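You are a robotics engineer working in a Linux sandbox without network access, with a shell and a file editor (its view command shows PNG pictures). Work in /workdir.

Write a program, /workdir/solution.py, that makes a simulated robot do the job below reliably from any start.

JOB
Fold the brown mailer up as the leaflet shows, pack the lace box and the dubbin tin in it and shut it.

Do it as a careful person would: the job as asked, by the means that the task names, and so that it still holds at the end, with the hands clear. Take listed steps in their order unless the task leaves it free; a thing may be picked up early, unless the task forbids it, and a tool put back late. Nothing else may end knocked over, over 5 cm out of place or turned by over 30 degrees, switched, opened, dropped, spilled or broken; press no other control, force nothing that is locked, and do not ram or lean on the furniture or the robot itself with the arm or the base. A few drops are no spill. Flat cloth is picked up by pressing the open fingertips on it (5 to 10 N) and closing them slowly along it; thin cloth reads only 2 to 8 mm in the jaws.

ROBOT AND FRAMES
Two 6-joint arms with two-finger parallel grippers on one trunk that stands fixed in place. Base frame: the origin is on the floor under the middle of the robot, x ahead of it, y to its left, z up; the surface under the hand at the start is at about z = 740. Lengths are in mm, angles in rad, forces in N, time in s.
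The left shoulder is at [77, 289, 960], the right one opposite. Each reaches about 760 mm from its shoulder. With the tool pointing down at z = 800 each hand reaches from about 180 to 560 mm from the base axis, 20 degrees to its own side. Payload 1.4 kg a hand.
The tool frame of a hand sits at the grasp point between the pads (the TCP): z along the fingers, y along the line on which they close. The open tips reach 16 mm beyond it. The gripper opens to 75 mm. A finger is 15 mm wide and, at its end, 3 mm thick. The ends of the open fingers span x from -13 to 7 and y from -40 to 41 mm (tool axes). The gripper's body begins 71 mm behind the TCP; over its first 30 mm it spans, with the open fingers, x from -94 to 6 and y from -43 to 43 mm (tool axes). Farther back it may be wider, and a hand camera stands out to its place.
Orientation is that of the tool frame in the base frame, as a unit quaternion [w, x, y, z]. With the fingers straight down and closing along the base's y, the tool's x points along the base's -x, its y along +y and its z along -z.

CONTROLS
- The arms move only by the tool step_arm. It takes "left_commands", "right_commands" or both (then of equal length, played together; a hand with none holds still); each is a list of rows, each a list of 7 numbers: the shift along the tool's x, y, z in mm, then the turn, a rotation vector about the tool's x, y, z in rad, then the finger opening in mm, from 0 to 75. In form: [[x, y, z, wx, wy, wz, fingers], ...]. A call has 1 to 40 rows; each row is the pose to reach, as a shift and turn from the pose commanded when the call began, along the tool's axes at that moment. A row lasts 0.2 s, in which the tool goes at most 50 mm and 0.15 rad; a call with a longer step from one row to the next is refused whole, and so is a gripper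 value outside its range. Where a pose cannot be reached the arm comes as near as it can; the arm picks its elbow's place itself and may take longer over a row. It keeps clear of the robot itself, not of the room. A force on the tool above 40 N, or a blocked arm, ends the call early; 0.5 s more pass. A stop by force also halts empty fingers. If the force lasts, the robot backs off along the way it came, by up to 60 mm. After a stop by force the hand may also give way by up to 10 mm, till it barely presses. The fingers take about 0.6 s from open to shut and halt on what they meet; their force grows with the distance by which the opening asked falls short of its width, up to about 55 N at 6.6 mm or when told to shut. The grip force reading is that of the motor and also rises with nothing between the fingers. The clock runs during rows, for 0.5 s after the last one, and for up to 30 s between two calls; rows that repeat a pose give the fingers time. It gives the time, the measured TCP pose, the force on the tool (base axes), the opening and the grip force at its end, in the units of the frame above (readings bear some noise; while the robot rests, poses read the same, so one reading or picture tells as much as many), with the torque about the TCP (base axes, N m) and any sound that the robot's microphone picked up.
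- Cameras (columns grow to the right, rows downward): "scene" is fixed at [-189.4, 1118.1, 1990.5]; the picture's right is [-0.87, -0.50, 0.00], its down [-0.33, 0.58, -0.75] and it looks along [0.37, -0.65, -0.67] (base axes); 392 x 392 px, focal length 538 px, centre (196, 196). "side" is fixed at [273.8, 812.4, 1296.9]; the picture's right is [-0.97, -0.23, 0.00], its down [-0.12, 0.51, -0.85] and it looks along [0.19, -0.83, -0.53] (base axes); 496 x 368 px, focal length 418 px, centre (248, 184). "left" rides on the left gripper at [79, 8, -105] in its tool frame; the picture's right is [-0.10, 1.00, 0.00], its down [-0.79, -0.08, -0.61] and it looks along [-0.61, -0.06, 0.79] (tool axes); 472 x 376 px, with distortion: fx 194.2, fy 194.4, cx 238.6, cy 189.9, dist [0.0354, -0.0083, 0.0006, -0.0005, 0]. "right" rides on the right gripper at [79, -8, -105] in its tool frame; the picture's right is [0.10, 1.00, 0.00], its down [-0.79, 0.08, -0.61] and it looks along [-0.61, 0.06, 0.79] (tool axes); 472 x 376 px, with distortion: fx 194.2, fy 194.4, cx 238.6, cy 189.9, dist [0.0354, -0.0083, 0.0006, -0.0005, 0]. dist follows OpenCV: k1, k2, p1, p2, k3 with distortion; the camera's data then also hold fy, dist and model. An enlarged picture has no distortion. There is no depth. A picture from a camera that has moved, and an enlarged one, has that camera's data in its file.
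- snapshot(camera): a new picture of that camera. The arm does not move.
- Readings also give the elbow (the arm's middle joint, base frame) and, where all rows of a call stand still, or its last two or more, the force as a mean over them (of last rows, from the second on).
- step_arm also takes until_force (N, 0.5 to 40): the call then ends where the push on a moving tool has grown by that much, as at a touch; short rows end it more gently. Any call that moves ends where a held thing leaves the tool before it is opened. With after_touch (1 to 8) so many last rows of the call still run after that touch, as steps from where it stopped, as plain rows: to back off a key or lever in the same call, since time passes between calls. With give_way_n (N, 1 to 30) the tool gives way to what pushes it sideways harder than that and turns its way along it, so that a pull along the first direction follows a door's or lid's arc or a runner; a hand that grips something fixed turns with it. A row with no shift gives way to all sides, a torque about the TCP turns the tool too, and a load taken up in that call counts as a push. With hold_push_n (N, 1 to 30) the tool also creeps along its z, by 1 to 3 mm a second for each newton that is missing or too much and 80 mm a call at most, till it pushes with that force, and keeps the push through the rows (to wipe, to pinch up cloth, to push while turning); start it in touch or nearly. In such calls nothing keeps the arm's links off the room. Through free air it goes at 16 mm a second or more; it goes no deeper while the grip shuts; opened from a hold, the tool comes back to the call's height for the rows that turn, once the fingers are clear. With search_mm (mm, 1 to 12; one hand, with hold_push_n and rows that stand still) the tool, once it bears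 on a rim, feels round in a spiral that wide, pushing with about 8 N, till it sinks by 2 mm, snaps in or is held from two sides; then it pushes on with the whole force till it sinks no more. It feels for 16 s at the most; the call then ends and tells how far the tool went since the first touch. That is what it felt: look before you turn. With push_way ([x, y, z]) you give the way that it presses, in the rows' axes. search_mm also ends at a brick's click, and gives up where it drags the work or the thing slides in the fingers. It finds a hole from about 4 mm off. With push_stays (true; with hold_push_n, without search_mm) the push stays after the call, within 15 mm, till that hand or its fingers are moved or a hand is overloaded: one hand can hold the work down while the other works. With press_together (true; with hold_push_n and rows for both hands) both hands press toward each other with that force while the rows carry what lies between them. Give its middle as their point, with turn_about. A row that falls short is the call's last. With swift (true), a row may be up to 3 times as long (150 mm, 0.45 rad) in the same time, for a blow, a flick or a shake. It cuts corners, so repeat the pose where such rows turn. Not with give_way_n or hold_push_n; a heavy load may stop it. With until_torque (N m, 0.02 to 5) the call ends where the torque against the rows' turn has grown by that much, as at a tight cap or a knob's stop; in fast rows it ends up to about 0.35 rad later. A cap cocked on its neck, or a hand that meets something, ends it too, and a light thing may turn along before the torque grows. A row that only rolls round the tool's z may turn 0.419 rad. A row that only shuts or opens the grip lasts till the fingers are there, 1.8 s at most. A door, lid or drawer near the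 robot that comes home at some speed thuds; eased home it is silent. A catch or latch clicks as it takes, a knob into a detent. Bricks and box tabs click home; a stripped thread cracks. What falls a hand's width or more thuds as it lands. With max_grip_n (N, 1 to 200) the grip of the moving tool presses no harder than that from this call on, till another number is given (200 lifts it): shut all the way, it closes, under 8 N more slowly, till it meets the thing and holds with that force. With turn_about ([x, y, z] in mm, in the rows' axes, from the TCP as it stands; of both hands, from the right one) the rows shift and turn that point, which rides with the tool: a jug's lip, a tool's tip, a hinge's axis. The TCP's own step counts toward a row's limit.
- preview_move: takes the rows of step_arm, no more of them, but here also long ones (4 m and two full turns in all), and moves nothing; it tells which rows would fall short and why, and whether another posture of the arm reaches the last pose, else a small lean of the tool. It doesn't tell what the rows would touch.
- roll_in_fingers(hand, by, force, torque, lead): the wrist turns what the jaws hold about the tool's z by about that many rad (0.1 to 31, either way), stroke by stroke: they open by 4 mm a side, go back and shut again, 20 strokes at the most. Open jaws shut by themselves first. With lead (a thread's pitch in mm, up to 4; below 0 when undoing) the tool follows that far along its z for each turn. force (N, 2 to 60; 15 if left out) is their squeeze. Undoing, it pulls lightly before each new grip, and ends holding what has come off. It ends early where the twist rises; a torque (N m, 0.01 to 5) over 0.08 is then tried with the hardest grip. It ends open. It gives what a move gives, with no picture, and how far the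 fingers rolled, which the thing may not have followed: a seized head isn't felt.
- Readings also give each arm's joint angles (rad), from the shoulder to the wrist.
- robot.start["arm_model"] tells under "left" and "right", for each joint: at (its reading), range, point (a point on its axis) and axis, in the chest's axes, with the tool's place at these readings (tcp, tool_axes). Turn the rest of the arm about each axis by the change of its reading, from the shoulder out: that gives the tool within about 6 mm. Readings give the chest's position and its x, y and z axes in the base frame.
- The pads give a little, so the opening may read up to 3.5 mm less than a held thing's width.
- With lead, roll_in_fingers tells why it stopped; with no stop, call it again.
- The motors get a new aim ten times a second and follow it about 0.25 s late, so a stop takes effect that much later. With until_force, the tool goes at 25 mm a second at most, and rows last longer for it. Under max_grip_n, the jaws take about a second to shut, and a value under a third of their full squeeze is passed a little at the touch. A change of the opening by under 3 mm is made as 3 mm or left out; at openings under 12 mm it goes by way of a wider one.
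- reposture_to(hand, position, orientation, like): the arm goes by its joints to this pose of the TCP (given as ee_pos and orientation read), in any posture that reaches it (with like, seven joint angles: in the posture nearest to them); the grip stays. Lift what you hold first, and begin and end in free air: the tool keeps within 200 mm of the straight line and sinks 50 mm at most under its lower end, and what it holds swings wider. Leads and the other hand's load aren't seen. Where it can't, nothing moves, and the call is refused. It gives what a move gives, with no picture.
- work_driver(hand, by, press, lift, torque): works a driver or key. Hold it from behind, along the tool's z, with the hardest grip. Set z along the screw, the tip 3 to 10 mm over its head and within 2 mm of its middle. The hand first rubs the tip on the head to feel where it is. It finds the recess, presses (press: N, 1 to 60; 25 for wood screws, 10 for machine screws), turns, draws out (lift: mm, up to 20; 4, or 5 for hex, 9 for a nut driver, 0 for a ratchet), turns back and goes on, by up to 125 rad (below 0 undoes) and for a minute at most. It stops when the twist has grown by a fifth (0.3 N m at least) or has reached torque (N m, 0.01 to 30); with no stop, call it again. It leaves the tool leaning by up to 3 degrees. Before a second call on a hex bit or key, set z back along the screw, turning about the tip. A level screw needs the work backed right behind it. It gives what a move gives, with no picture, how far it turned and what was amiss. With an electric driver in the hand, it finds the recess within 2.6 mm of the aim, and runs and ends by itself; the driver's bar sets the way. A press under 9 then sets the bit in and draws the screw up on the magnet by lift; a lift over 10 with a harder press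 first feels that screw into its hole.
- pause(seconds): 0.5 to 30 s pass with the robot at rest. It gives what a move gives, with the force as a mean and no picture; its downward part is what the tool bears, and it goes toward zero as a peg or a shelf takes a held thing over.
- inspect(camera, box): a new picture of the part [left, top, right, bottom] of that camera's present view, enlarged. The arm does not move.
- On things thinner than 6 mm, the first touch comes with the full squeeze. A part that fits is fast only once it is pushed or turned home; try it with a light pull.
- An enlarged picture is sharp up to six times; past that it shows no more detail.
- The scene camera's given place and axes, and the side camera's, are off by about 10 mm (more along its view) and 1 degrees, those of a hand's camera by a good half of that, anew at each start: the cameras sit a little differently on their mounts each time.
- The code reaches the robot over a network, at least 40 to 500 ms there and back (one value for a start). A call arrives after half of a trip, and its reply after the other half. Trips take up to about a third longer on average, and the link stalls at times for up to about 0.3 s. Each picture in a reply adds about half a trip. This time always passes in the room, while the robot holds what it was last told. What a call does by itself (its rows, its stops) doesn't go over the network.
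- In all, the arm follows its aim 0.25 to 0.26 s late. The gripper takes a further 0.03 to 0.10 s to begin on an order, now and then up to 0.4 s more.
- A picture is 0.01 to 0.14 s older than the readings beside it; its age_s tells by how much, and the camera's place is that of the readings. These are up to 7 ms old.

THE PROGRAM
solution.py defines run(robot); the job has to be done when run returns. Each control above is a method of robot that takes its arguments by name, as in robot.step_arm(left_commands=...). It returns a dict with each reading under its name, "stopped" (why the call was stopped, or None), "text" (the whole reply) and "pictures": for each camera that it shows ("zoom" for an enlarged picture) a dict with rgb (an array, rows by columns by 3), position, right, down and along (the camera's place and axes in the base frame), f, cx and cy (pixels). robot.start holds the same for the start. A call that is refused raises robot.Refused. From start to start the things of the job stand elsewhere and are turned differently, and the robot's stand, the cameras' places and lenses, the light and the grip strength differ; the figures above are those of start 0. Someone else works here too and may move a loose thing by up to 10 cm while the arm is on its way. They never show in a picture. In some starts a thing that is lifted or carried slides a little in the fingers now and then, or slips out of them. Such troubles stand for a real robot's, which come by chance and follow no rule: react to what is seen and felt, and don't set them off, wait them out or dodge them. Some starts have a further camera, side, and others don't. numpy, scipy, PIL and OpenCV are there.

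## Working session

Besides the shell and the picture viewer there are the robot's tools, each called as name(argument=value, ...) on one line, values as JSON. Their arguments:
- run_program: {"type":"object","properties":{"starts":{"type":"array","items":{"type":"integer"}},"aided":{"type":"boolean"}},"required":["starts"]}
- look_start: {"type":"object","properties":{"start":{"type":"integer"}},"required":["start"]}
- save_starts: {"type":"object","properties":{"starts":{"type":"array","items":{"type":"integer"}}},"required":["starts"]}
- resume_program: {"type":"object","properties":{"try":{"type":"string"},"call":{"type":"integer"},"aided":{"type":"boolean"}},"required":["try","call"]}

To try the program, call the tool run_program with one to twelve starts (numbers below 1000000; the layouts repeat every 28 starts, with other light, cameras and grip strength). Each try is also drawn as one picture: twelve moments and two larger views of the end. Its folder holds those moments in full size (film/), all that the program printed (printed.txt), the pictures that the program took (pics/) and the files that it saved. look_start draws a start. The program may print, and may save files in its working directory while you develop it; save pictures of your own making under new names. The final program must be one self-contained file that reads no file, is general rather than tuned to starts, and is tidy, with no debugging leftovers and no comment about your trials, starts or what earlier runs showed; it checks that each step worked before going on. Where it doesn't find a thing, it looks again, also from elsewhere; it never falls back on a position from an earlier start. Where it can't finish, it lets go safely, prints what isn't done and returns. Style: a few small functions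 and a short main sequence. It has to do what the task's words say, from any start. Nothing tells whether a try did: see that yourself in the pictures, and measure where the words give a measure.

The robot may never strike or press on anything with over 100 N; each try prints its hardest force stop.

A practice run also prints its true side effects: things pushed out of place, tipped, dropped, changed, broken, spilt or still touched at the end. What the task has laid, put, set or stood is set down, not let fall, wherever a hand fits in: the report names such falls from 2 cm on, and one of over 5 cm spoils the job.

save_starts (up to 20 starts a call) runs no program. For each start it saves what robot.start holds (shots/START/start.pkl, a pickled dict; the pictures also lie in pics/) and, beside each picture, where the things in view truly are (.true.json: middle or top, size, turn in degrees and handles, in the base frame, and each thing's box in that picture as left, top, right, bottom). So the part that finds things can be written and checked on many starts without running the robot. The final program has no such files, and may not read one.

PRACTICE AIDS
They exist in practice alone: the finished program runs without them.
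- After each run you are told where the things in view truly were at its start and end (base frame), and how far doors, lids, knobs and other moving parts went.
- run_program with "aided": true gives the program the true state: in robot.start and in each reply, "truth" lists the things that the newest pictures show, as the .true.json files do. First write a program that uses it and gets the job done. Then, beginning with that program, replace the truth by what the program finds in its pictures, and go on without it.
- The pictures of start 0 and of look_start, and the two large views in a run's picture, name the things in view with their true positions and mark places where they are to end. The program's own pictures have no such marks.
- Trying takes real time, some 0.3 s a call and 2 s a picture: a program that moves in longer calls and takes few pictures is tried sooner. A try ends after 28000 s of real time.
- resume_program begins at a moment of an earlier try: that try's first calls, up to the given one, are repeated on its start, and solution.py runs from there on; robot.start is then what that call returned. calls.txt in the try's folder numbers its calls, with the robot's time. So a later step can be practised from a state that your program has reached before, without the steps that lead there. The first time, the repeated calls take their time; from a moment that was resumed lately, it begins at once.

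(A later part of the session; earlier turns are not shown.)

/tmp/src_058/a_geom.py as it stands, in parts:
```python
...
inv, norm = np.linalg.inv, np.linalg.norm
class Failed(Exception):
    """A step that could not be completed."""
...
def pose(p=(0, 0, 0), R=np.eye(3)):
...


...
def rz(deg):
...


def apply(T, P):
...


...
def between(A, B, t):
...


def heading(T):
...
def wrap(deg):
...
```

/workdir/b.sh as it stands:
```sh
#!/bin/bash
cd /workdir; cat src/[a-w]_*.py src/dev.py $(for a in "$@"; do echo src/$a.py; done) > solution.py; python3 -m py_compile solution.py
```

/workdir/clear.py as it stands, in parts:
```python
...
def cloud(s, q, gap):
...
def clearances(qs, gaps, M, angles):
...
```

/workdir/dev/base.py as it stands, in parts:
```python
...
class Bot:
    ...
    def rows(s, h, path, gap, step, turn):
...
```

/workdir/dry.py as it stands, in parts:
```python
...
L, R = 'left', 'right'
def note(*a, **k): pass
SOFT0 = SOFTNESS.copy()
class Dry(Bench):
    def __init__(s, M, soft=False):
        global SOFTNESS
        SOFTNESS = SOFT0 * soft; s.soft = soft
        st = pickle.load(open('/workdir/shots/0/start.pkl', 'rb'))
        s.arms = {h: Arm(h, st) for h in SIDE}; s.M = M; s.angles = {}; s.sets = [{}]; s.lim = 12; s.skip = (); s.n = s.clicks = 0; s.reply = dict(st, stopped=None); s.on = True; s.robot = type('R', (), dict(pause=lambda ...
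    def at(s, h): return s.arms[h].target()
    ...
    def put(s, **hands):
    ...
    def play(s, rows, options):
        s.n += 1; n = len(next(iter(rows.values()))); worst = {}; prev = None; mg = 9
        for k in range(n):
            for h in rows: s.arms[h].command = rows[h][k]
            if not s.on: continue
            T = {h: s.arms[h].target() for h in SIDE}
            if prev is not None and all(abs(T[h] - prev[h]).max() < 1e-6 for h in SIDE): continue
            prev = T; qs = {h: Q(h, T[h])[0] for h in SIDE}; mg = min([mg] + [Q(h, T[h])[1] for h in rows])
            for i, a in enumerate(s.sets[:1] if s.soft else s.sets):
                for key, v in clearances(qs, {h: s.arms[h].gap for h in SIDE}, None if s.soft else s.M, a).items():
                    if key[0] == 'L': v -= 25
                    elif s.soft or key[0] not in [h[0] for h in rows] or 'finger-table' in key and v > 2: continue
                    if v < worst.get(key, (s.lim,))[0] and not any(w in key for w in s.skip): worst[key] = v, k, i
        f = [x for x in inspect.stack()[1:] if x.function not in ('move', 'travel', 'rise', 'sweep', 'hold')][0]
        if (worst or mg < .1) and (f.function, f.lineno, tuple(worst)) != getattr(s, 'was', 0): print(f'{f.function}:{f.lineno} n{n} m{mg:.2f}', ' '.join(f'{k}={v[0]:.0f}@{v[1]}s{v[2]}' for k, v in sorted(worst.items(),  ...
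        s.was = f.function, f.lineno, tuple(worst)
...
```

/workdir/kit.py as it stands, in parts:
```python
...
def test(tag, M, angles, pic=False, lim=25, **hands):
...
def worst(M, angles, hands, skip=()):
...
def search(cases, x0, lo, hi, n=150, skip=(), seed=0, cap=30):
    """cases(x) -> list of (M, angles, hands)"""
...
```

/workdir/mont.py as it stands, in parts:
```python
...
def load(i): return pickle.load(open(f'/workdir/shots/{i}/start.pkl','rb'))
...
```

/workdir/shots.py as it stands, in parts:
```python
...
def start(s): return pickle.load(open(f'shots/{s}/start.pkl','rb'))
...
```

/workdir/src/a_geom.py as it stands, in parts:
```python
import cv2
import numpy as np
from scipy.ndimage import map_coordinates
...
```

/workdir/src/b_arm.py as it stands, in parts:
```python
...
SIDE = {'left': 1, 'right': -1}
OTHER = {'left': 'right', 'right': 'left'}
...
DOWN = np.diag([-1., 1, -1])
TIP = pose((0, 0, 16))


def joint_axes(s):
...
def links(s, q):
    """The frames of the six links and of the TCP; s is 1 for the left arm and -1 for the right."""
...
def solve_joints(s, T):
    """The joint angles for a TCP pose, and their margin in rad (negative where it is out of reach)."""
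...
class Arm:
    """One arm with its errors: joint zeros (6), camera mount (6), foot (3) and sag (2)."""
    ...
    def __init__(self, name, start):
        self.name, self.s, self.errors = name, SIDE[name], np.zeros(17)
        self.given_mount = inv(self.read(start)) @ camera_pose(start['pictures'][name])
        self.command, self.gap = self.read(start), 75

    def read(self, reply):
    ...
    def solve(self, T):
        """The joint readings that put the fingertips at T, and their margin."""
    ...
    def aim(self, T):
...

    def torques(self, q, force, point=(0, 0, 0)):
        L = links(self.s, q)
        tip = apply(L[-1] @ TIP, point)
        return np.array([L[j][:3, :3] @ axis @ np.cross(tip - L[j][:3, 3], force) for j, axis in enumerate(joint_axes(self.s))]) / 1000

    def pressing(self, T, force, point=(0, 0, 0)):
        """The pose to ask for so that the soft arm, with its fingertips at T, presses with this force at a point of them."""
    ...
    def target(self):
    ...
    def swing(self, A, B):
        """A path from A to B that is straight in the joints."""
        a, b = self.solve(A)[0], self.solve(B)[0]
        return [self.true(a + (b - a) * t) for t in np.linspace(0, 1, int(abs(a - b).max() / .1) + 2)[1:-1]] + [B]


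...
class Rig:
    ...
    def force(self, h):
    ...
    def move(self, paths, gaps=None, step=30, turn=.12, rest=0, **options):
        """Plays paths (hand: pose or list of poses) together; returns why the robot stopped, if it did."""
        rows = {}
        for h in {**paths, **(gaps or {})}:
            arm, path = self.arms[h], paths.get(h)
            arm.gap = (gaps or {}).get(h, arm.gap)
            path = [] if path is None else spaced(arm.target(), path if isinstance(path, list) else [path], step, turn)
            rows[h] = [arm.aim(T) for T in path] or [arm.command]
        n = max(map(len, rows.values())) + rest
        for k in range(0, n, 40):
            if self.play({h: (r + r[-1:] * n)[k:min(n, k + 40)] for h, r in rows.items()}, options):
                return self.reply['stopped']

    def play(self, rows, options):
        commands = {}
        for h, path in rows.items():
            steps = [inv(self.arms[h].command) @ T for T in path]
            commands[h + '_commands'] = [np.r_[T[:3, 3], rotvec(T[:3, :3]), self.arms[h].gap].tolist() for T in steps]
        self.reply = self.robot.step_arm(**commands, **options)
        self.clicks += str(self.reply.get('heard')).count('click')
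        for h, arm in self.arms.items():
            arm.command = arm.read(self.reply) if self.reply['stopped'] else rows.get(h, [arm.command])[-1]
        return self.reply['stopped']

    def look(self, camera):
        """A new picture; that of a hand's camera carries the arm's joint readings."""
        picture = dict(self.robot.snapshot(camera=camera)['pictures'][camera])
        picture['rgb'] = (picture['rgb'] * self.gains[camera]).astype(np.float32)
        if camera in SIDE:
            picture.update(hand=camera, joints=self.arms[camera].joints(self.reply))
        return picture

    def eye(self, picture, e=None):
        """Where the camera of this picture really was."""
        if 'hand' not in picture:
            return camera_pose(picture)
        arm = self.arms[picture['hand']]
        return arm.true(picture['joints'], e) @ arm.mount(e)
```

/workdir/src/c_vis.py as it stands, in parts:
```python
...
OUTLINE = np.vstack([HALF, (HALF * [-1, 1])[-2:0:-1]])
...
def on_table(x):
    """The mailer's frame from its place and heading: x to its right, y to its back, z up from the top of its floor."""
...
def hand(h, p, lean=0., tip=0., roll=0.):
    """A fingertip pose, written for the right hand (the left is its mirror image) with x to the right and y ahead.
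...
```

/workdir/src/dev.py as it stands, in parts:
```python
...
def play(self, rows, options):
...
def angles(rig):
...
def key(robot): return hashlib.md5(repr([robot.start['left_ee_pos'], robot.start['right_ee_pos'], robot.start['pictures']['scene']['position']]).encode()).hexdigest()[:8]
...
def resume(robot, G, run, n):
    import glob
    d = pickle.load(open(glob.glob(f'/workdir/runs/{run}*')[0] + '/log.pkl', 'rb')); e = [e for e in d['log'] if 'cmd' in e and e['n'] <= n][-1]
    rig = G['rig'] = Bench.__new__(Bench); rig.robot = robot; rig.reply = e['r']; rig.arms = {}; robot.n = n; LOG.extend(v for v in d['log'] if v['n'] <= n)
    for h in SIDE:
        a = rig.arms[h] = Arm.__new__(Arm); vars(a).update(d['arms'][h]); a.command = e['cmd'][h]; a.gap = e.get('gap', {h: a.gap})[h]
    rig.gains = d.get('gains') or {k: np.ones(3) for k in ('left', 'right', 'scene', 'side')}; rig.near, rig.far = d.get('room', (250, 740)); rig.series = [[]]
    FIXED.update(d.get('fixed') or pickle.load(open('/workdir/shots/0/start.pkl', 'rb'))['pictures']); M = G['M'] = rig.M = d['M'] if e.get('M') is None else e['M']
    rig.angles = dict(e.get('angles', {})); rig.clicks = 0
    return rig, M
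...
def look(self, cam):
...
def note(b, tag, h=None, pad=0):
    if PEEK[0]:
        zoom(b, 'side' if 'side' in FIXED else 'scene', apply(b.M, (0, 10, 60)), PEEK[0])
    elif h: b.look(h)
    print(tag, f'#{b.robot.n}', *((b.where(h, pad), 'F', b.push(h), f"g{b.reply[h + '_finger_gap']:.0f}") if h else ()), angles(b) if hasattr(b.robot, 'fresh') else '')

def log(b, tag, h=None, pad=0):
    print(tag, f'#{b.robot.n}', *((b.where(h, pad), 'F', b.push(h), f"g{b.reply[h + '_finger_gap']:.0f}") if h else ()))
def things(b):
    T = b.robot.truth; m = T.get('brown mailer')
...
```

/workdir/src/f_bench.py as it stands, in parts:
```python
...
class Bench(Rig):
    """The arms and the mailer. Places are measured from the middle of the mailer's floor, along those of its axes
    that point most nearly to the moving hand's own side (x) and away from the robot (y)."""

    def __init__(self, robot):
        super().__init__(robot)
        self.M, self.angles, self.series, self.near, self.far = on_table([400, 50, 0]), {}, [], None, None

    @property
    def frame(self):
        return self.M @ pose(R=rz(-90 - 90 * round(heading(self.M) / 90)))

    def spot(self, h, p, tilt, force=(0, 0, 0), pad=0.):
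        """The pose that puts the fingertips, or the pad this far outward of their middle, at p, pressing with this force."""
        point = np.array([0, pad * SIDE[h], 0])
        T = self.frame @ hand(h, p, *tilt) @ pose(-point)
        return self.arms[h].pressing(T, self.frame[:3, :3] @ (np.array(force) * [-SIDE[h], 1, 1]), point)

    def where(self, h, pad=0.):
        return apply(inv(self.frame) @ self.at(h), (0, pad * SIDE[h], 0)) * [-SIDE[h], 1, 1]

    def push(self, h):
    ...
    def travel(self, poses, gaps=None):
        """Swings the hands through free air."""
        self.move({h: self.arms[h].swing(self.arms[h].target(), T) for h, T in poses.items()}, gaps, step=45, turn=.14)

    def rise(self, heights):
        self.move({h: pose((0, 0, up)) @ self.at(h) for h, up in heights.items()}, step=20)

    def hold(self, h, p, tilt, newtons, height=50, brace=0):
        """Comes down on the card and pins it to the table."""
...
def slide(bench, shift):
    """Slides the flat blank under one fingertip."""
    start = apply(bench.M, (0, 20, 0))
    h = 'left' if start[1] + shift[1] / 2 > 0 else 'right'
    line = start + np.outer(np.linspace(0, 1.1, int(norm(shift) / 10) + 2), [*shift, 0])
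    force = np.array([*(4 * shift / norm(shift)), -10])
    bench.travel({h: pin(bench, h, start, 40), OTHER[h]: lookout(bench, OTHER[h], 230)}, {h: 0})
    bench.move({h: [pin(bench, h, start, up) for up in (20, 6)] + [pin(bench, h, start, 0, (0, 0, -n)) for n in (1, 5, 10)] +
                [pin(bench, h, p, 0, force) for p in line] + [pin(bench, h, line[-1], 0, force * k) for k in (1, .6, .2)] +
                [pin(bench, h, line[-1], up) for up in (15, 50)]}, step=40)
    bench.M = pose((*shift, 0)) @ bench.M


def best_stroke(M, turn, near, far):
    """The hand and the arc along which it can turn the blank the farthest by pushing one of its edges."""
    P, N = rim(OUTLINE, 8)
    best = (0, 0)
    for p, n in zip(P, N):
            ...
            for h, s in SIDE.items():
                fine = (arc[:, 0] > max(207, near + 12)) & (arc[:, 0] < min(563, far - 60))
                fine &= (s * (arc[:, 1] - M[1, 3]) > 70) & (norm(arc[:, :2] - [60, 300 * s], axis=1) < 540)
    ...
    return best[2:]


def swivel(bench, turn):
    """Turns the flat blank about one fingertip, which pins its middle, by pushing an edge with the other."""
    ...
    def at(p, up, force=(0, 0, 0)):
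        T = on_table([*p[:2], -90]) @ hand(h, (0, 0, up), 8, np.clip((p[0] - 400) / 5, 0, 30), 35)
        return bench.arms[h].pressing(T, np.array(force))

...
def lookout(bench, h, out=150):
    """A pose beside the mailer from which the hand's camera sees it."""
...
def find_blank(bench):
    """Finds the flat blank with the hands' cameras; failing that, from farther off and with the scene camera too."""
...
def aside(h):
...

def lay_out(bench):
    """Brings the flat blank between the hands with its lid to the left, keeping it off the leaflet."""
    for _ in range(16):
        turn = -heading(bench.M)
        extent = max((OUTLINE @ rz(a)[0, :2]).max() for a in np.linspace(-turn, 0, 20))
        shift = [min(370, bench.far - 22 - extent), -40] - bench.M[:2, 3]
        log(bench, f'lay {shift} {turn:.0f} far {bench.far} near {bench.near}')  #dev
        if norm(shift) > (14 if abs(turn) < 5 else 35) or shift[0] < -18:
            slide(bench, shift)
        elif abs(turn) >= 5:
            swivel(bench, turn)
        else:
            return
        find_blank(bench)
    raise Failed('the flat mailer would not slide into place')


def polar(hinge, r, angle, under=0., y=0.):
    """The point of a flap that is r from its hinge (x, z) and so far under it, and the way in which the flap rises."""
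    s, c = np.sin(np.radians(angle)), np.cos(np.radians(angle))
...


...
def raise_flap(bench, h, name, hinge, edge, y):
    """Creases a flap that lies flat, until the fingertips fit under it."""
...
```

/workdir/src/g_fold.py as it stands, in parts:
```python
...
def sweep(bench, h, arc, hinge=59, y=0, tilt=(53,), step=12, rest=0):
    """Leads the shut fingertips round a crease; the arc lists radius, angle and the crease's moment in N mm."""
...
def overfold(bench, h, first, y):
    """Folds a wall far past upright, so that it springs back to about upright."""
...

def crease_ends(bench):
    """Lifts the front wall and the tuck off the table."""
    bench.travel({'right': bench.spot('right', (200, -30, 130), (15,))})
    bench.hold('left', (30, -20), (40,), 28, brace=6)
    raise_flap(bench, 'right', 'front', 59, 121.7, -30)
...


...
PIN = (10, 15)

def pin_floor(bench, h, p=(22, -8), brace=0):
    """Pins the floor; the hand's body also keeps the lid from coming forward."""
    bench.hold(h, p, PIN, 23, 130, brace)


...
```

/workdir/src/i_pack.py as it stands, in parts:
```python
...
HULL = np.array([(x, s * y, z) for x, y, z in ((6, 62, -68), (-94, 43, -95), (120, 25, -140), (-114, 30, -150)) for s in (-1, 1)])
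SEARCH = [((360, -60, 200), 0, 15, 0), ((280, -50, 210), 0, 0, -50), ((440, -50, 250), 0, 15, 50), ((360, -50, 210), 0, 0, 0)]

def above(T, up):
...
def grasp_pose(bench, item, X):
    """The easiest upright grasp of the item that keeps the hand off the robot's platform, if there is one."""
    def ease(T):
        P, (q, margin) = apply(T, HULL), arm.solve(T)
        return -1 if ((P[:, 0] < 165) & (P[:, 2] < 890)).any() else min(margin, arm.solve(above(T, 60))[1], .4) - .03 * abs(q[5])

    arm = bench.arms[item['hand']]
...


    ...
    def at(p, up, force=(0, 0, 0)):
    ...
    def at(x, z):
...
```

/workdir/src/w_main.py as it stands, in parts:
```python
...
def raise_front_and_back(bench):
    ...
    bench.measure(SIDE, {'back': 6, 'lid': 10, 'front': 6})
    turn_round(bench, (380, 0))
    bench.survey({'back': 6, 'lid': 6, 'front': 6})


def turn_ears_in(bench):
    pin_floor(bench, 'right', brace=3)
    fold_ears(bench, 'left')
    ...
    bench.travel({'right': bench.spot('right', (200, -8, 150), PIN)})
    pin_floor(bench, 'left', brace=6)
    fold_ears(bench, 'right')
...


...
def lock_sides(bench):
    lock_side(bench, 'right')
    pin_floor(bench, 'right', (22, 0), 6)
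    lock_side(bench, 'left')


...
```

```bash
cd /workdir && cat > t2.py <<'EOF'
exec(open('/workdir/shots.py').read().split("if __name__")[0])
st=start(16); arm=Arm('right',st); data=[]
for hi,y,z,tilt,gap in pickle.load(open('runs/063_start16/probe.pkl','rb')):
    if hi<399: data.append((arm.aim(on_table([hi,y,-90])@hand('right',(0,0,z),*tilt)),gap,tilt))
for run,ns in (('062_start16',(52,54)),('062_start3',(70,75,90))):
  d=pickle.load(open(f'runs/{run}/log.pkl','rb')); print({h:a['errors'] for h,a in d['arms'].items()})
  for e in d['log']:
    if e['n'] in ns: C=arm.read(e['r']); data.append((C,e['r']['right_finger_gap'],e['n'])); print(e['n'],C[:3,3],C[:3,2].round(2).tolist(),C[:3,0].round(2).tolist())
clouds=[cloud(-1,solve_joints(-1,C)[0],gap) for C,gap,_ in data]
best=[]
for X in range(110,200,5):
  for Z in range(820,920,5):
    D=np.array([min(np.hypot(np.maximum(P[:,0]-X,0),np.maximum(P[:,2]-Z,0)).min()-(np.minimum(X-P[:,0],Z-P[:,2]).max() if ((P[:,0]<X)&(P[:,2]<Z)).any() else 0) for P in c.values()) for c in clouds])
    best.append((D.std(),X,Z,D))
best.sort(key=lambda b:b[0])
for b in best[:4]: print(round(b[0],1),*b[1:])
print([t for *_,t in data])
EOF
python3 t2.py
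```

```text
{'left': array([-0.9, -0.9,  0.1, -0.4,  3.6, -3.5,  3.5, -7.8, -4.3,  0.6,  0.8,  0. ,  0.5, -1.5, -0.6, -0. ,  0.1]), 'right': array([ 1.3, -0.6, -0.5, -3.4, -1.1,  5.6, -1.1, -0.2, -6.1,  0.7, -0.5,  0.6, -0.5,  1.5, -0.6, -0. ,  0.2])}
52 [ 228.4 -398.1  802.7] [-0.06, 0.03, -1.0] [0.24, 0.97, 0.01]
54 [ 228.3 -398.   802.7] [-0.06, 0.03, -1.0] [0.24, 0.97, 0.01]
{'left': array([ 0.7, -1.1,  0.4, -1.2,  0.9,  1.7, -1. ,  1.6, -3.8,  0.4,  0.1, -0.3, -0.4, -0.3, -0.3, -0. ,  0.1]), 'right': array([-1.2, -0.2, -0.1,  1.3, -1. , -0.9, -3.8, -0.2,  6.3,  0.4,  0.1,  0.1,  0.4,  0.3, -0.5, -0. ,  0.1])}
70 [ 303.  -176.9  759.1] [0.24, 0.16, -0.96] [-0.75, -0.59, -0.29]
75 [ 298.9 -203.5  758.9] [0.22, 0.14, -0.97] [-0.76, -0.59, -0.26]
90 [ 326.7 -207.4  757.9] [0.32, 0.14, -0.94] [-0.73, -0.6, -0.33]
14.9 195 880 [-33.3 -33.2 -32.9 -35.6 -33.6 -33.5 -29.4 -29.4 -56.2 -50.2 -59.1 -45.7 -46.3 -43.  -43.9 -32.8 -32.9 -11.3 -14.    6.1]
14.9 170 855 [ -8.3  -8.2  -7.9 -10.6  -8.6  -8.5  -4.4  -4.4 -31.2 -25.2 -34.1 -20.7 -21.3 -18.  -18.9  -7.8  -7.9  13.7  11.   31.1]
14.9 175 860 [-13.3 -13.2 -12.9 -15.6 -13.6 -13.5  -9.4  -9.4 -36.2 -30.2 -39.1 -25.7 -26.3 -23.  -23.9 -12.8 -12.9   8.7   6.   26.1]
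14.9 180 865 [-18.3 -18.2 -17.9 -20.6 -18.6 -18.5 -14.4 -14.4 -41.2 -35.2 -44.1 -30.7 -31.3 -28.  -28.9 -17.8 -17.9   3.7   1.   21.1]
[(8, 0, 35), (8, 0, 35), (8, 0, 35), (8, -12, 35), (8, 0, 90), (8, -12, 90), (0, 0, 0), (0, 0, 0), (0, 0, 70), (0, 0, -70), (0, -15, 70), (50, 0, 0), (50, 20, 0), (0, 20, 0), (10, 35, 0), 52, 54, 70, 75, 90]
```

```bash
cd /workdir && python3 - <<'EOF'
p='src/b_arm.py'; s=open(p).read()
s=s.replace('''        self.clicks += str(self.reply.get('heard')).count('click')
        for h, arm in self.arms.items():
            arm.command = arm.read(self.reply) if self.reply['stopped'] else rows.get(h, [arm.command])[-1]
        return self.reply['stopped']
''','''        self.clicks += str(self.reply.get('heard')).count('click')
        short = {key.split()[0]: text for key, text in self.reply.items() if 'out of reach' in key}
        last = min([int(re.search(r'\\d+', text)[0]) for text in short.values()], default=0)
        for h, arm in self.arms.items():
            if self.reply['stopped']:
                arm.command, arm.adrift = arm.read(self.reply), False
            elif h in short:
                arm.command, arm.adrift = arm.aim(arm.pressing(self.at(h), -self.force(h))), True
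            elif h in rows:
                arm.command = rows[h][last - 1]
        return self.reply['stopped'] or short

    def resettle(self, h):
        """After a row that fell short, the commanded pose is known only roughly; this sets it anew."""
        arm = self.arms[h]
        x, y, z, w = Rotation.from_matrix(arm.command[:3, :3]).as_quat()
        with suppress(self.robot.Refused):
            self.reply, arm.adrift = self.robot.reposture_to(hand=h, position=arm.command[:3, 3].tolist(), orientation=[w, x, y, z]), False
''')
s=s.replace('''            if self.play({h: (r + r[-1:] * n)[k:min(n, k + 40)] for h, r in rows.items()}, options):
                return self.reply['stopped']
''','''            stop = self.play({h: (r + r[-1:] * n)[k:min(n, k + 40)] for h, r in rows.items()}, options)
            if stop:
                return stop
''')
s=s.replace("self.command, self.gap = self.read(start), 75","self.command, self.gap, self.adrift = self.read(start), 75, False")
s=s.replace('''    def torques(self''','''    def ease(self, T):
        """The margin of the joints at T; negative also where the hand would meet the robot's platform."""
        q, margin = self.solve(T)
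        P = apply(links(self.s, q)[-1] @ TIP, HULL)
        return -1 if ((P[:, 0] < 160) & (P[:, 2] < 880)).any() else margin

    def torques(self''')
s=s.replace("TIP = pose((0, 0, 16))\n","TIP = pose((0, 0, 16))\nHULL = np.array([(x, s * y, z) for x, y, z in ((6, 62, -68), (-70, 62, -68), (-94, 43, -95), (125, 25, -135)) for s in (-1, 1)])\n")
open(p,'w').write(s)
p='src/a_geom.py'; s=open(p).read()
s=s.replace("import cv2\n","import re\nfrom contextlib import suppress\n\nimport cv2\n")
open(p,'w').write(s)

p='src/i_pack.py'; s=open(p).read()
s=s.replace(s[s.index("HULL = "):s.index("SEARCH = ")],"")
s=s.replace('''        P, (q, margin) = apply(T, HULL), arm.solve(T)
        return -1 if ((P[:, 0] < 165) & (P[:, 2] < 890)).any() else min(margin, arm.solve(above(T, 60))[1], .4) - .03 * abs(q[5])
''','''        return min(arm.ease(T), arm.ease(above(T, 60)), .4) - .03 * abs(arm.solve(T)[0][5])
''')
s=s.replace('"""The easiest upright grasp of the item that keeps the hand off the robot\'s platform, if there is one."""','"""The easiest upright grasp of the item, if there is one."""')
open(p,'w').write(s)

p='src/f_bench.py'; s=open(p).read()
s=s.replace('''for h, T in poses.items()}, gaps, step=45, turn=.14)
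''','''for h, T in poses.items()}, gaps, step=45, turn=.14)
        for h in poses:
            if self.arms[h].adrift:
                self.resettle(h)
''')
s=s.replace('''    def spot(self''','''    @property
    def lid_hand(self):
        """The hand on whose side the lid lies."""
        return 'left' if abs(heading(self.M)) < 90 else 'right'

    def spot(self''')
s=s.replace("np.linspace(0, 1.1, int","np.linspace(0, 1, int").replace("OTHER[h]: lookout(bench, OTHER[h], 230)}","OTHER[h]: aside(OTHER[h])}")
s=s.replace("max(207, near + 12)","max(240, near + 12)")
s=s.replace("np.clip((p[0] - 400) / 5, 0, 30), 35)","np.interp(p[0], (260, 400, 550), (-10, 0, 30)), 35)")
i=s.index("def lay_out"); j=s.index("def polar")
s=s[:i]+'''def lay_out(bench):
    """Brings the flat blank between the hands with its lid to one side, keeping it off the leaflet."""
    s = SIDE[bench.lid_hand]
    for _ in range(16):
        turn = wrap(90 - 90 * s - heading(bench.M))
        extent = max((OUTLINE @ rz(heading(bench.M) + a)[0, :2]).max() for a in np.linspace(0, turn, 20))
        shift = [np.clip(bench.far - 18 - extent, 280 if abs(turn) > 20 else 325, 370), -40 * s] - bench.M[:2, 3]
        log(bench, f'lay {shift} {turn:.0f} far {bench.far} near {bench.near}')  #dev
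        if norm(shift) > (14 if abs(turn) < 5 else 40) or shift[0] < -15:
            slide(bench, shift)
        elif abs(turn) >= 5:
            swivel(bench, turn)
        else:
            return
        find_blank(bench)
    raise Failed('the flat mailer would not slide into place')


'''+s[j:]
open(p,'w').write(s)

p='src/g_fold.py'; s=open(p).read()
i=s.index("def crease_ends"); j=s.index("PIN = ")
s=s[:i]+'''def crease_ends(bench, lid, front):
    """Lifts the front wall and the tuck off the table; lid and front are the hands on those sides."""
    bench.travel({front: bench.spot(front, (200, -30, 130), (15,))})
    bench.hold(lid, (30, -20), (40,), 28, brace=6)
    raise_flap(bench, front, 'front', 59, 121.7, -30)
    bench.rise({lid: 80})
    bench.travel({lid: bench.spot(lid, (300, -30, 130), (15,))})
    bench.hold(front, (-140, 0), (40,), 28, 70, 6)
    raise_flap(bench, lid, 'tuck', 236.4, 293.5, 0)
    bench.rise({front: 80})


def fold_back(bench, h):
    """The fingertips go under the tuck and raise lid and back wall as one; then they fold the wall alone,
    while the holding hand turns the lid back and out of the way."""
    o, tilt = OTHER[h], (14,)
    bench.hold(o, (28, 0), tilt, 20, 70)
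    bench.travel({h: bench.spot(h, (305, 0, 40), (53,))}, {h: 0})
    bench.move({h: bench.spot(h, (300, 0, 3), (53,))}, step=12)
    sweep(bench, h, [(222, 1, 0), (218, 8, 0), (210, 15, 100), (200, 25, 200), (192, 35, 260)] +
          [(187, angle, 260) for angle in np.linspace(47, 108, 6)], rest=12)
    log(bench, 'pass 1', h)  #dev
    sweep(bench, h, [(190, angle, 0) for angle in (90, 72, 55, 40)], step=25)
    bench.move({h: [bench.spot(h, p, (53,)) for p in ((220, 0, 90), (170, 0, 20), (115, 0, 16))]}, step=20)
    log(bench, 'under', h)  #dev
    overfold(bench, h, 40, 0)
    bench.move({o: [bench.spot(o, p, tilt) for p in ((28, 0, 3), (35, 0, 50), (160, 0, 110))]})


def fold_front(bench, h):
    """The other hand comes over the lid and pins the floor; this one folds the front wall."""
    o, tilt = OTHER[h], (0, 20)
    bench.travel({o: bench.spot(o, (240, -20, 250), (0, 30)), h: bench.spot(h, (220, -25, 110), (45,))})
    bench.move({o: [bench.spot(o, (10, -20, 250), (0, 30)), bench.spot(o, (10, -10, 60), tilt)]})
    bench.hold(o, (26, -10), tilt, 20, 30)
    log(bench, 'held', o)  #dev
    bench.travel({h: bench.spot(h, (140, -25, 45), (53,))}, {h: 0})
    bench.move({h: [bench.spot(h, p, (53,)) for p in ((130, -25, 4), (112, -25, 4))]}, step=12)
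    overfold(bench, h, 22, -25)
    bench.move({o: [bench.spot(o, p, tilt) for p in ((26, -10, 3), (10, -10, 40), (0, -10, 110))]})


def turn_round(bench, h):
    """Takes the front wall between the fingers and turns the mailer till its lid is away from the robot."""
    tilt, goal = (0, 15), on_table([np.clip(bench.far - 215, 352, 380), 0, -90])
    bench.travel({h: bench.spot(h, (-70, -35, 100), tilt), OTHER[h]: bench.spot(OTHER[h], (300, -30, 160), (20,))}, {h: 45})
    bench.move({h: [bench.spot(h, p, tilt) for p in ((-70, -35, 50), (-61, -35, 38))]}, step=15, rest=1)
    bench.move({}, {h: 0}, rest=6, max_grip_n=25)
    log(bench, 'pinched', h)  #dev
    grip = inv(bench.M) @ bench.arms[h].target()
    bench.move({h: [pose((0, 0, 1)) @ between(bench.M, goal, t) @ grip for t in np.linspace(.1, 1, 10)]}, turn=.1, rest=2)
    bench.M = goal
    bench.move({}, {h: 45}, rest=2, max_grip_n=200)
    bench.rise({h: 80})


'''+s[j:]
open(p,'w').write(s)
p='src/w_main.py'; s=open(p).read()
s=s.replace('''    crease_ends(bench)
    fold_back(bench)
    fold_front(bench)
''','''    h = bench.lid_hand
    crease_ends(bench, h, OTHER[h])
    fold_back(bench, h)
    fold_front(bench, OTHER[h])
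''').replace("turn_round(bench, (380, 0))","turn_round(bench, h)")
open(p,'w').write(s)

p='src/dev.py'; s=open(p).read()
s=s.replace("""f"g{b.reply[h + '_finger_gap']:.0f}") if h else ()))
def things""","""f"g{b.reply[h + '_finger_gap']:.0f}") if h else ()), angles(b))
def things""")
s=s.replace("    elif h: b.look(h)\n","")
s=s.replace("a.gap = e.get('gap', {h: a.gap})[h]","a.gap = e.get('gap', {h: a.gap})[h]; a.adrift = False")
open(p,'w').write(s)

s=open('dry.py').read()
s=s.replace("def note(*a, **k): pass","def note(*a, **k): pass\nlog = note\ndef things(b): return ''")
s=s.replace("s.on = True;","s.on = True; s.near, s.far, s.series, s.need = 200, 740, [], {};")
s=s.replace("            for i, a in enumerate(s.sets[:1]","""            for h in rows:
                P = apply(rows[h][k] @ TIP, HULL); v = np.maximum(P[:, 0] - 160, P[:, 2] - 880).min()
                if v < worst.get(h[0] + 'BODY', (s.lim,))[0]: worst[h[0] + 'BODY'] = v, k, 0
                P = np.vstack(list(cloud(SIDE[h], qs[h], s.arms[h].gap).values())); v = s.far - (P[:, 0] - (P[:, 2] - 740) * .5).max()
                if v < worst.get(h[0] + 'LEAF', (s.lim,))[0]: worst[h[0] + 'LEAF'] = v, k, 0
            for i, a in enumerate(s.sets[:1]""")
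s=s.replace("elif s.soft or key[0]","elif s.soft or 'platform' in key or key[0]")
open('dry.py','w').write(s)
EOF
cat > t2.py <<'EOF'
exec(open('/workdir/shots.py').read().split("if __name__")[0])
st=start(16); arm=Arm('right',st); data=[]
for hi,y,z,tilt,gap in pickle.load(open('runs/063_start16/probe.pkl','rb')):
    if hi<399: data.append((arm.aim(on_table([hi,y,-90])@hand('right',(0,0,z),*tilt)),gap,tilt))
d=pickle.load(open(f'runs/062_start16/log.pkl','rb'))
data+=[(arm.read(e['r']),75,52) for e in d['log'] if e['n']==52]
for C,g,t in data: P=apply(C@TIP,HULL); print(t, np.maximum(P[:,0]-160,P[:,2]-880).min().round(), end='; ')
d=pickle.load(open(f'runs/062_start2/log.pkl','rb')); e=[e for e in d['log'] if e['n']==329][0]; print()
for tag,CL,CR in (('cmd',e['cmd']['left'],e['cmd']['right']),('meas',Arm('left',st).read(e['r']),e['cmd']['right'])):
  for t in (0,.5,.6,1):
    C=between([v for v in d['log'] if v['n']==328][0]['cmd']['right'],CR,t)
    c=clearances({'left':solve_joints(1,CL)[0],'right':solve_joints(-1,C)[0]},{'left':0,'right':8},None,{}); print(tag,t,sorted([(round(v),k) for k,v in c.items() if k[0]=='L' and v<99])[:3])
print({h:a['errors'] for h,a in d['arms'].items()})
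EOF
python3 t2.py
```

```text
(8, 0, 35) -19.0; (8, 0, 35) -19.0; (8, 0, 35) -18.0; (8, -12, 35) -9.0; (8, 0, 90) -17.0; (8, -12, 90) -20.0; (0, 0, 0) -2.0; (0, 0, 0) -2.0; (0, 0, 70) -22.0; (0, 0, -70) -16.0; (0, -15, 70) -25.0; (50, 0, 0) -19.0; (50, 20, 0) -17.0; (0, 20, 0) -17.0; (10, 35, 0) -12.0; 52 -5.0; 
cmd 0 [(23, 'Lwrist-Rwrist'), (44, 'Lwrist-Rbody'), (45, 'Lbody-Rbody')]
cmd 0.5 [(21, 'Lwrist-Rwrist'), (48, 'Lbody-Rbody'), (52, 'Lwrist-Rbody')]
cmd 0.6 [(21, 'Lwrist-Rwrist'), (48, 'Lbody-Rbody'), (53, 'Lwrist-Rbody')]
cmd 1 [(22, 'Lwrist-Rwrist'), (50, 'Lbody-Rbody')]
meas 0 [(19, 'Lwrist-Rwrist'), (40, 'Lbody-Rbody'), (49, 'Lwrist-Rbody')]
meas 0.5 [(20, 'Lwrist-Rwrist'), (43, 'Lbody-Rbody'), (56, 'Lbody-Rfinger')]
meas 0.6 [(21, 'Lwrist-Rwrist'), (43, 'Lbody-Rbody'), (57, 'Lbody-Rfinger')]
meas 1 [(23, 'Lwrist-Rwrist'), (45, 'Lbody-Rbody')]
{'left': array([-0.1, -1.1,  0.8,  0.5,  2.9,  0.7, -4.5,  1.4,  1. ,  0.3,  0.2,  0.2,  0.1, -3.1, -0.6, -0. ,  0.2]), 'right': array([ 0.5, -0.5,  0.1, -0.1,  1.4,  1.9,  4.8, -8.4, -1.3, -0.1, -0.6,  0.8, -0.1,  3.1,  0.1, -0. ,  0.4])}
```

```bash
cd /workdir && cat > t.py <<'EOF'
exec(open('/workdir/dry.py').read())
import sys
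def meas(s,hands=None,doubt=None,near=0):
    for k in doubt or {}: s.angles[k]=max(s.angles.get(k,0),12)
Dry.measure=meas
_hold=Bench.hold
def hold(s,h,p,tilt,newtons,height=50,brace=0): _hold(s,h,p,tilt,newtons-5,height,brace)
Dry.hold=hold
_lead=Bench.lead
def straddle(bench,h,stages):
    for x, z, lean, gap, down in stages: bench.move({h: bench.spot(h, np.array([x,-10,z]), (lean, 20), (0, 0, -down), -gap / 2)}, {h: gap}, step=8, turn=.08)
    return True
for ax,far,head in eval(sys.argv[1]):
    print('=====',ax,far,head)
    b = Dry(on_table([ax,-40 if head==0 else 40,head]),1); b.far=far; b.lim=10; b.put(left=((200, -30, 130), (15,)), right=((200, -30, 130), (15,)))
    for step in eval(sys.argv[2]):
        if step is not raise_front_and_back: b.M=on_table([np.clip(far - 215, 352, 380), 0, -90])
        step(b)
EOF
python3 t.py "[(370,740,0),(325,570,180)]" "[raise_front_and_back,turn_ears_in,lock_sides,crease_lid,shut]" 2>&1 | cut -c1-170 | awk '!s[$1 $4]++'
```

```text
===== 370 740 0
   arc 18 [ 64.  -13.1  18.5] [-0. -0. -0.]
   arc 18 [242.7   6.   13.4] [ 0. -0. -0.]
overfold:19 n3 m0.66 Lbody-Rfinger=10@2s0
turn_round:79 n22 m0.70 lBODY=5@4s0
   arc 18 [176.8  -6.8  16.2] [-0. -0. -0.]
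straddle:11 n2 m0.99 Lwrist-Rwrist=-8@1s0
seat_tabs:162 n11 m1.00 Lwrist-Rwrist=-6@0s0
seat_tabs:165 n14 m0.99 Lwrist-Rwrist=-1@5s0
straddle:11 n2 m0.99 Lwrist-Rwrist=-7@1s0
seat_tabs:162 n11 m1.00 Lwrist-Rwrist=-4@0s0
seat_tabs:165 n14 m0.99 Lwrist-Rwrist=1@0s0
===== 325 570 180
   arc 18 [63.  -9.7 19.4] [ 0. -0. -0.]
raise_flap:243 n8 m0.44 lBODY=-4@7s0
crease_ends:36 n9 m0.53 lBODY=8@0s0
   arc 18 [244.4   8.   13.7] [-0. -0. -0.]
raise_flap:243 n6 m0.53 rBODY=-4@5s0
fold_back:46 n7 m0.61 rBODY=1@0s0
fold_front:62 n15 m0.34 rBODY=10@14s0
fold_front:63 n2 m0.96 rBODY=-7@1s0
fold_front:68 n7 m0.70 rBODY=-13@0s0
turn_round:75 n7 m0.53 rBODY=3@5s0
turn_round:76 n7 m0.72 rBODY=3@0s0
turn_round:79 n22 m0.76 rBODY=2@10s0
fold_ears:108 n16 m0.18 lBODY=4@9s0
fold_ears:109 n17 m0.02 lBODY=8@4s0
fold_ears:108 n17 m0.18 rBODY=4@9s0
fold_ears:109 n17 m0.02 rBODY=8@4s0
   arc 18 [177.4  -5.4  16.4] [-0. -0. -0.]
square_walls:121 n14 m0.30 rBODY=-1@4s0
straddle:11 n2 m0.89 Lwrist-Rwrist=-12@1s0
seat_tabs:162 n11 m0.91 Lwrist-Rwrist=-9@0s0
seat_tabs:165 n14 m0.90 Lwrist-Rwrist=-4@4s0 rBODY=9@10s0
seat_tabs:165 n4 m0.90 Lwrist-Rwrist=-3@0s0 rBODY=9@0s0
seat_tabs:169 n1 m0.78 rBODY=1@0s0
seat_tabs:170 n4 m0.78 rBODY=1@0s0
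roll_side:156 n4 m0.80 rBODY=1@1s0
straddle:11 n2 m0.89 Lwrist-Rwrist=-10@1s0
seat_tabs:162 n11 m0.91 Lwrist-Rwrist=-8@0s0
seat_tabs:165 n14 m0.90 Lwrist-Rwrist=-2@0s0 lBODY=9@10s0
seat_tabs:165 n4 m0.90 Lwrist-Rwrist=2@0s0 lBODY=9@0s0
seat_tabs:169 n1 m0.78 lBODY=1@0s0
seat_tabs:170 n4 m0.78 lBODY=1@0s0
roll_side:156 n4 m0.80 lBODY=1@1s0
```

```bash
cd /workdir && python3 - <<'EOF'
p='src/g_fold.py'; s=open(p).read()
s=s.replace("np.clip(bench.far - 215, 352, 380)","np.clip(bench.far - 200, 370, 380)")
s=s.replace('''def pin_floor(bench, h, p=(22, -8), brace=0):
    """Pins the floor; the hand's body also keeps the lid from coming forward."""
    bench.hold(h, p, PIN, 23, 130, brace)
''','''def pin_floor(bench, h, p, lean=PIN[0], brace=0):
    """Pins the floor; the hand's body also keeps the lid from coming forward."""
    bench.hold(h, p, (lean, PIN[1]), 23, 130, brace)
''')
open(p,'w').write(s)
p='src/w_main.py'; s=open(p).read()
s=s.replace("pin_floor(bench, 'right', brace=3)","pin_floor(bench, 'right', (22, -8), 14, 3)").replace("pin_floor(bench, 'left', brace=6)","pin_floor(bench, 'left', (22, -8), 19, 6)").replace("pin_floor(bench, 'right', (22, 0), 6)","pin_floor(bench, 'right', (22, 0), 19, 6)")
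open(p,'w').write(s)
p='src/f_bench.py'; s=open(p).read()
s=s.replace("else 325, 370)","else 332, 370)")
open(p,'w').write(s)
EOF
sed -i 's/np.clip(far - 215, 352, 380)/np.clip(far - 200, 370, 380)/' t.py; sed -i 's/(worst or mg < .1)/(worst or mg < .16)/' dry.py
python3 t.py "[(332,570,180)]" "[turn_ears_in,lock_sides,crease_lid,shut]" 2>&1 | cut -c1-170 | awk '!s[$1 $4]++'
cat > t2.py <<'EOF'
exec(open('/workdir/dry.py').read())
E={f'{h} {e} ear':88 for h in SIDE for e in ('front','back')}
for lean in (10,19):
 for p,extra in (((22,-8),{}),((22,0),{'left outer':90,'left top':90,'left inner':90})):
  for lid,back in ((-27,89),(-33,80)):
    an=dict(E,front=88,back=back,lid=lid,**extra); M=on_table([380,0,-90])
    test(f'{lean} {p} {lid}',M,an,left=((*p,0),(lean,15),0),lim=20)
EOF
python3 t2.py
```

```text
===== 332 570 180
fold_ears:108 n15 m0.23 lBODY=3@8s0
fold_ears:109 n17 m0.09 
   arc 18 [177.1  -6.3  16.3] [-0. -0. -0.]
10 (22, -8) -27 l1.18 lfinger-lid=11 lbody-lid=15 lbody-left wing=15 lfinger-back=18
10 (22, -8) -33 l1.18 
10 (22, 0) -27 l1.21 lfinger-lid=4 lbody-lid=8 lbody-left wing=9 lfinger-back=13 lbody-left inner=15 lbody-left top=15
10 (22, 0) -33 l1.21 lbody-left inner=15 lbody-left top=15 lfinger-lid=19 lfinger-back=20
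19 (22, -8) -27 l1.05 lbody-left front ear=6 lfinger-lid=8 lbody-left wing=10 lbody-lid=11 lfinger-back=13 lfinger-left wing=17
19 (22, -8) -33 l1.05 lbody-left front ear=6 lbody-left back ear=17 lfinger-table=19
19 (22, 0) -27 l1.08 lfinger-lid=1 lbody-left inner=1 lbody-left top=1 lbody-left wing=3 lbody-lid=4 lbody-left front ear=7
19 (22, 0) -33 l1.08 lbody-left inner=1 lbody-left top=1 lbody-left front ear=7 lbody-left outer=8 lfinger-lid=14 lfinger-back=15
```

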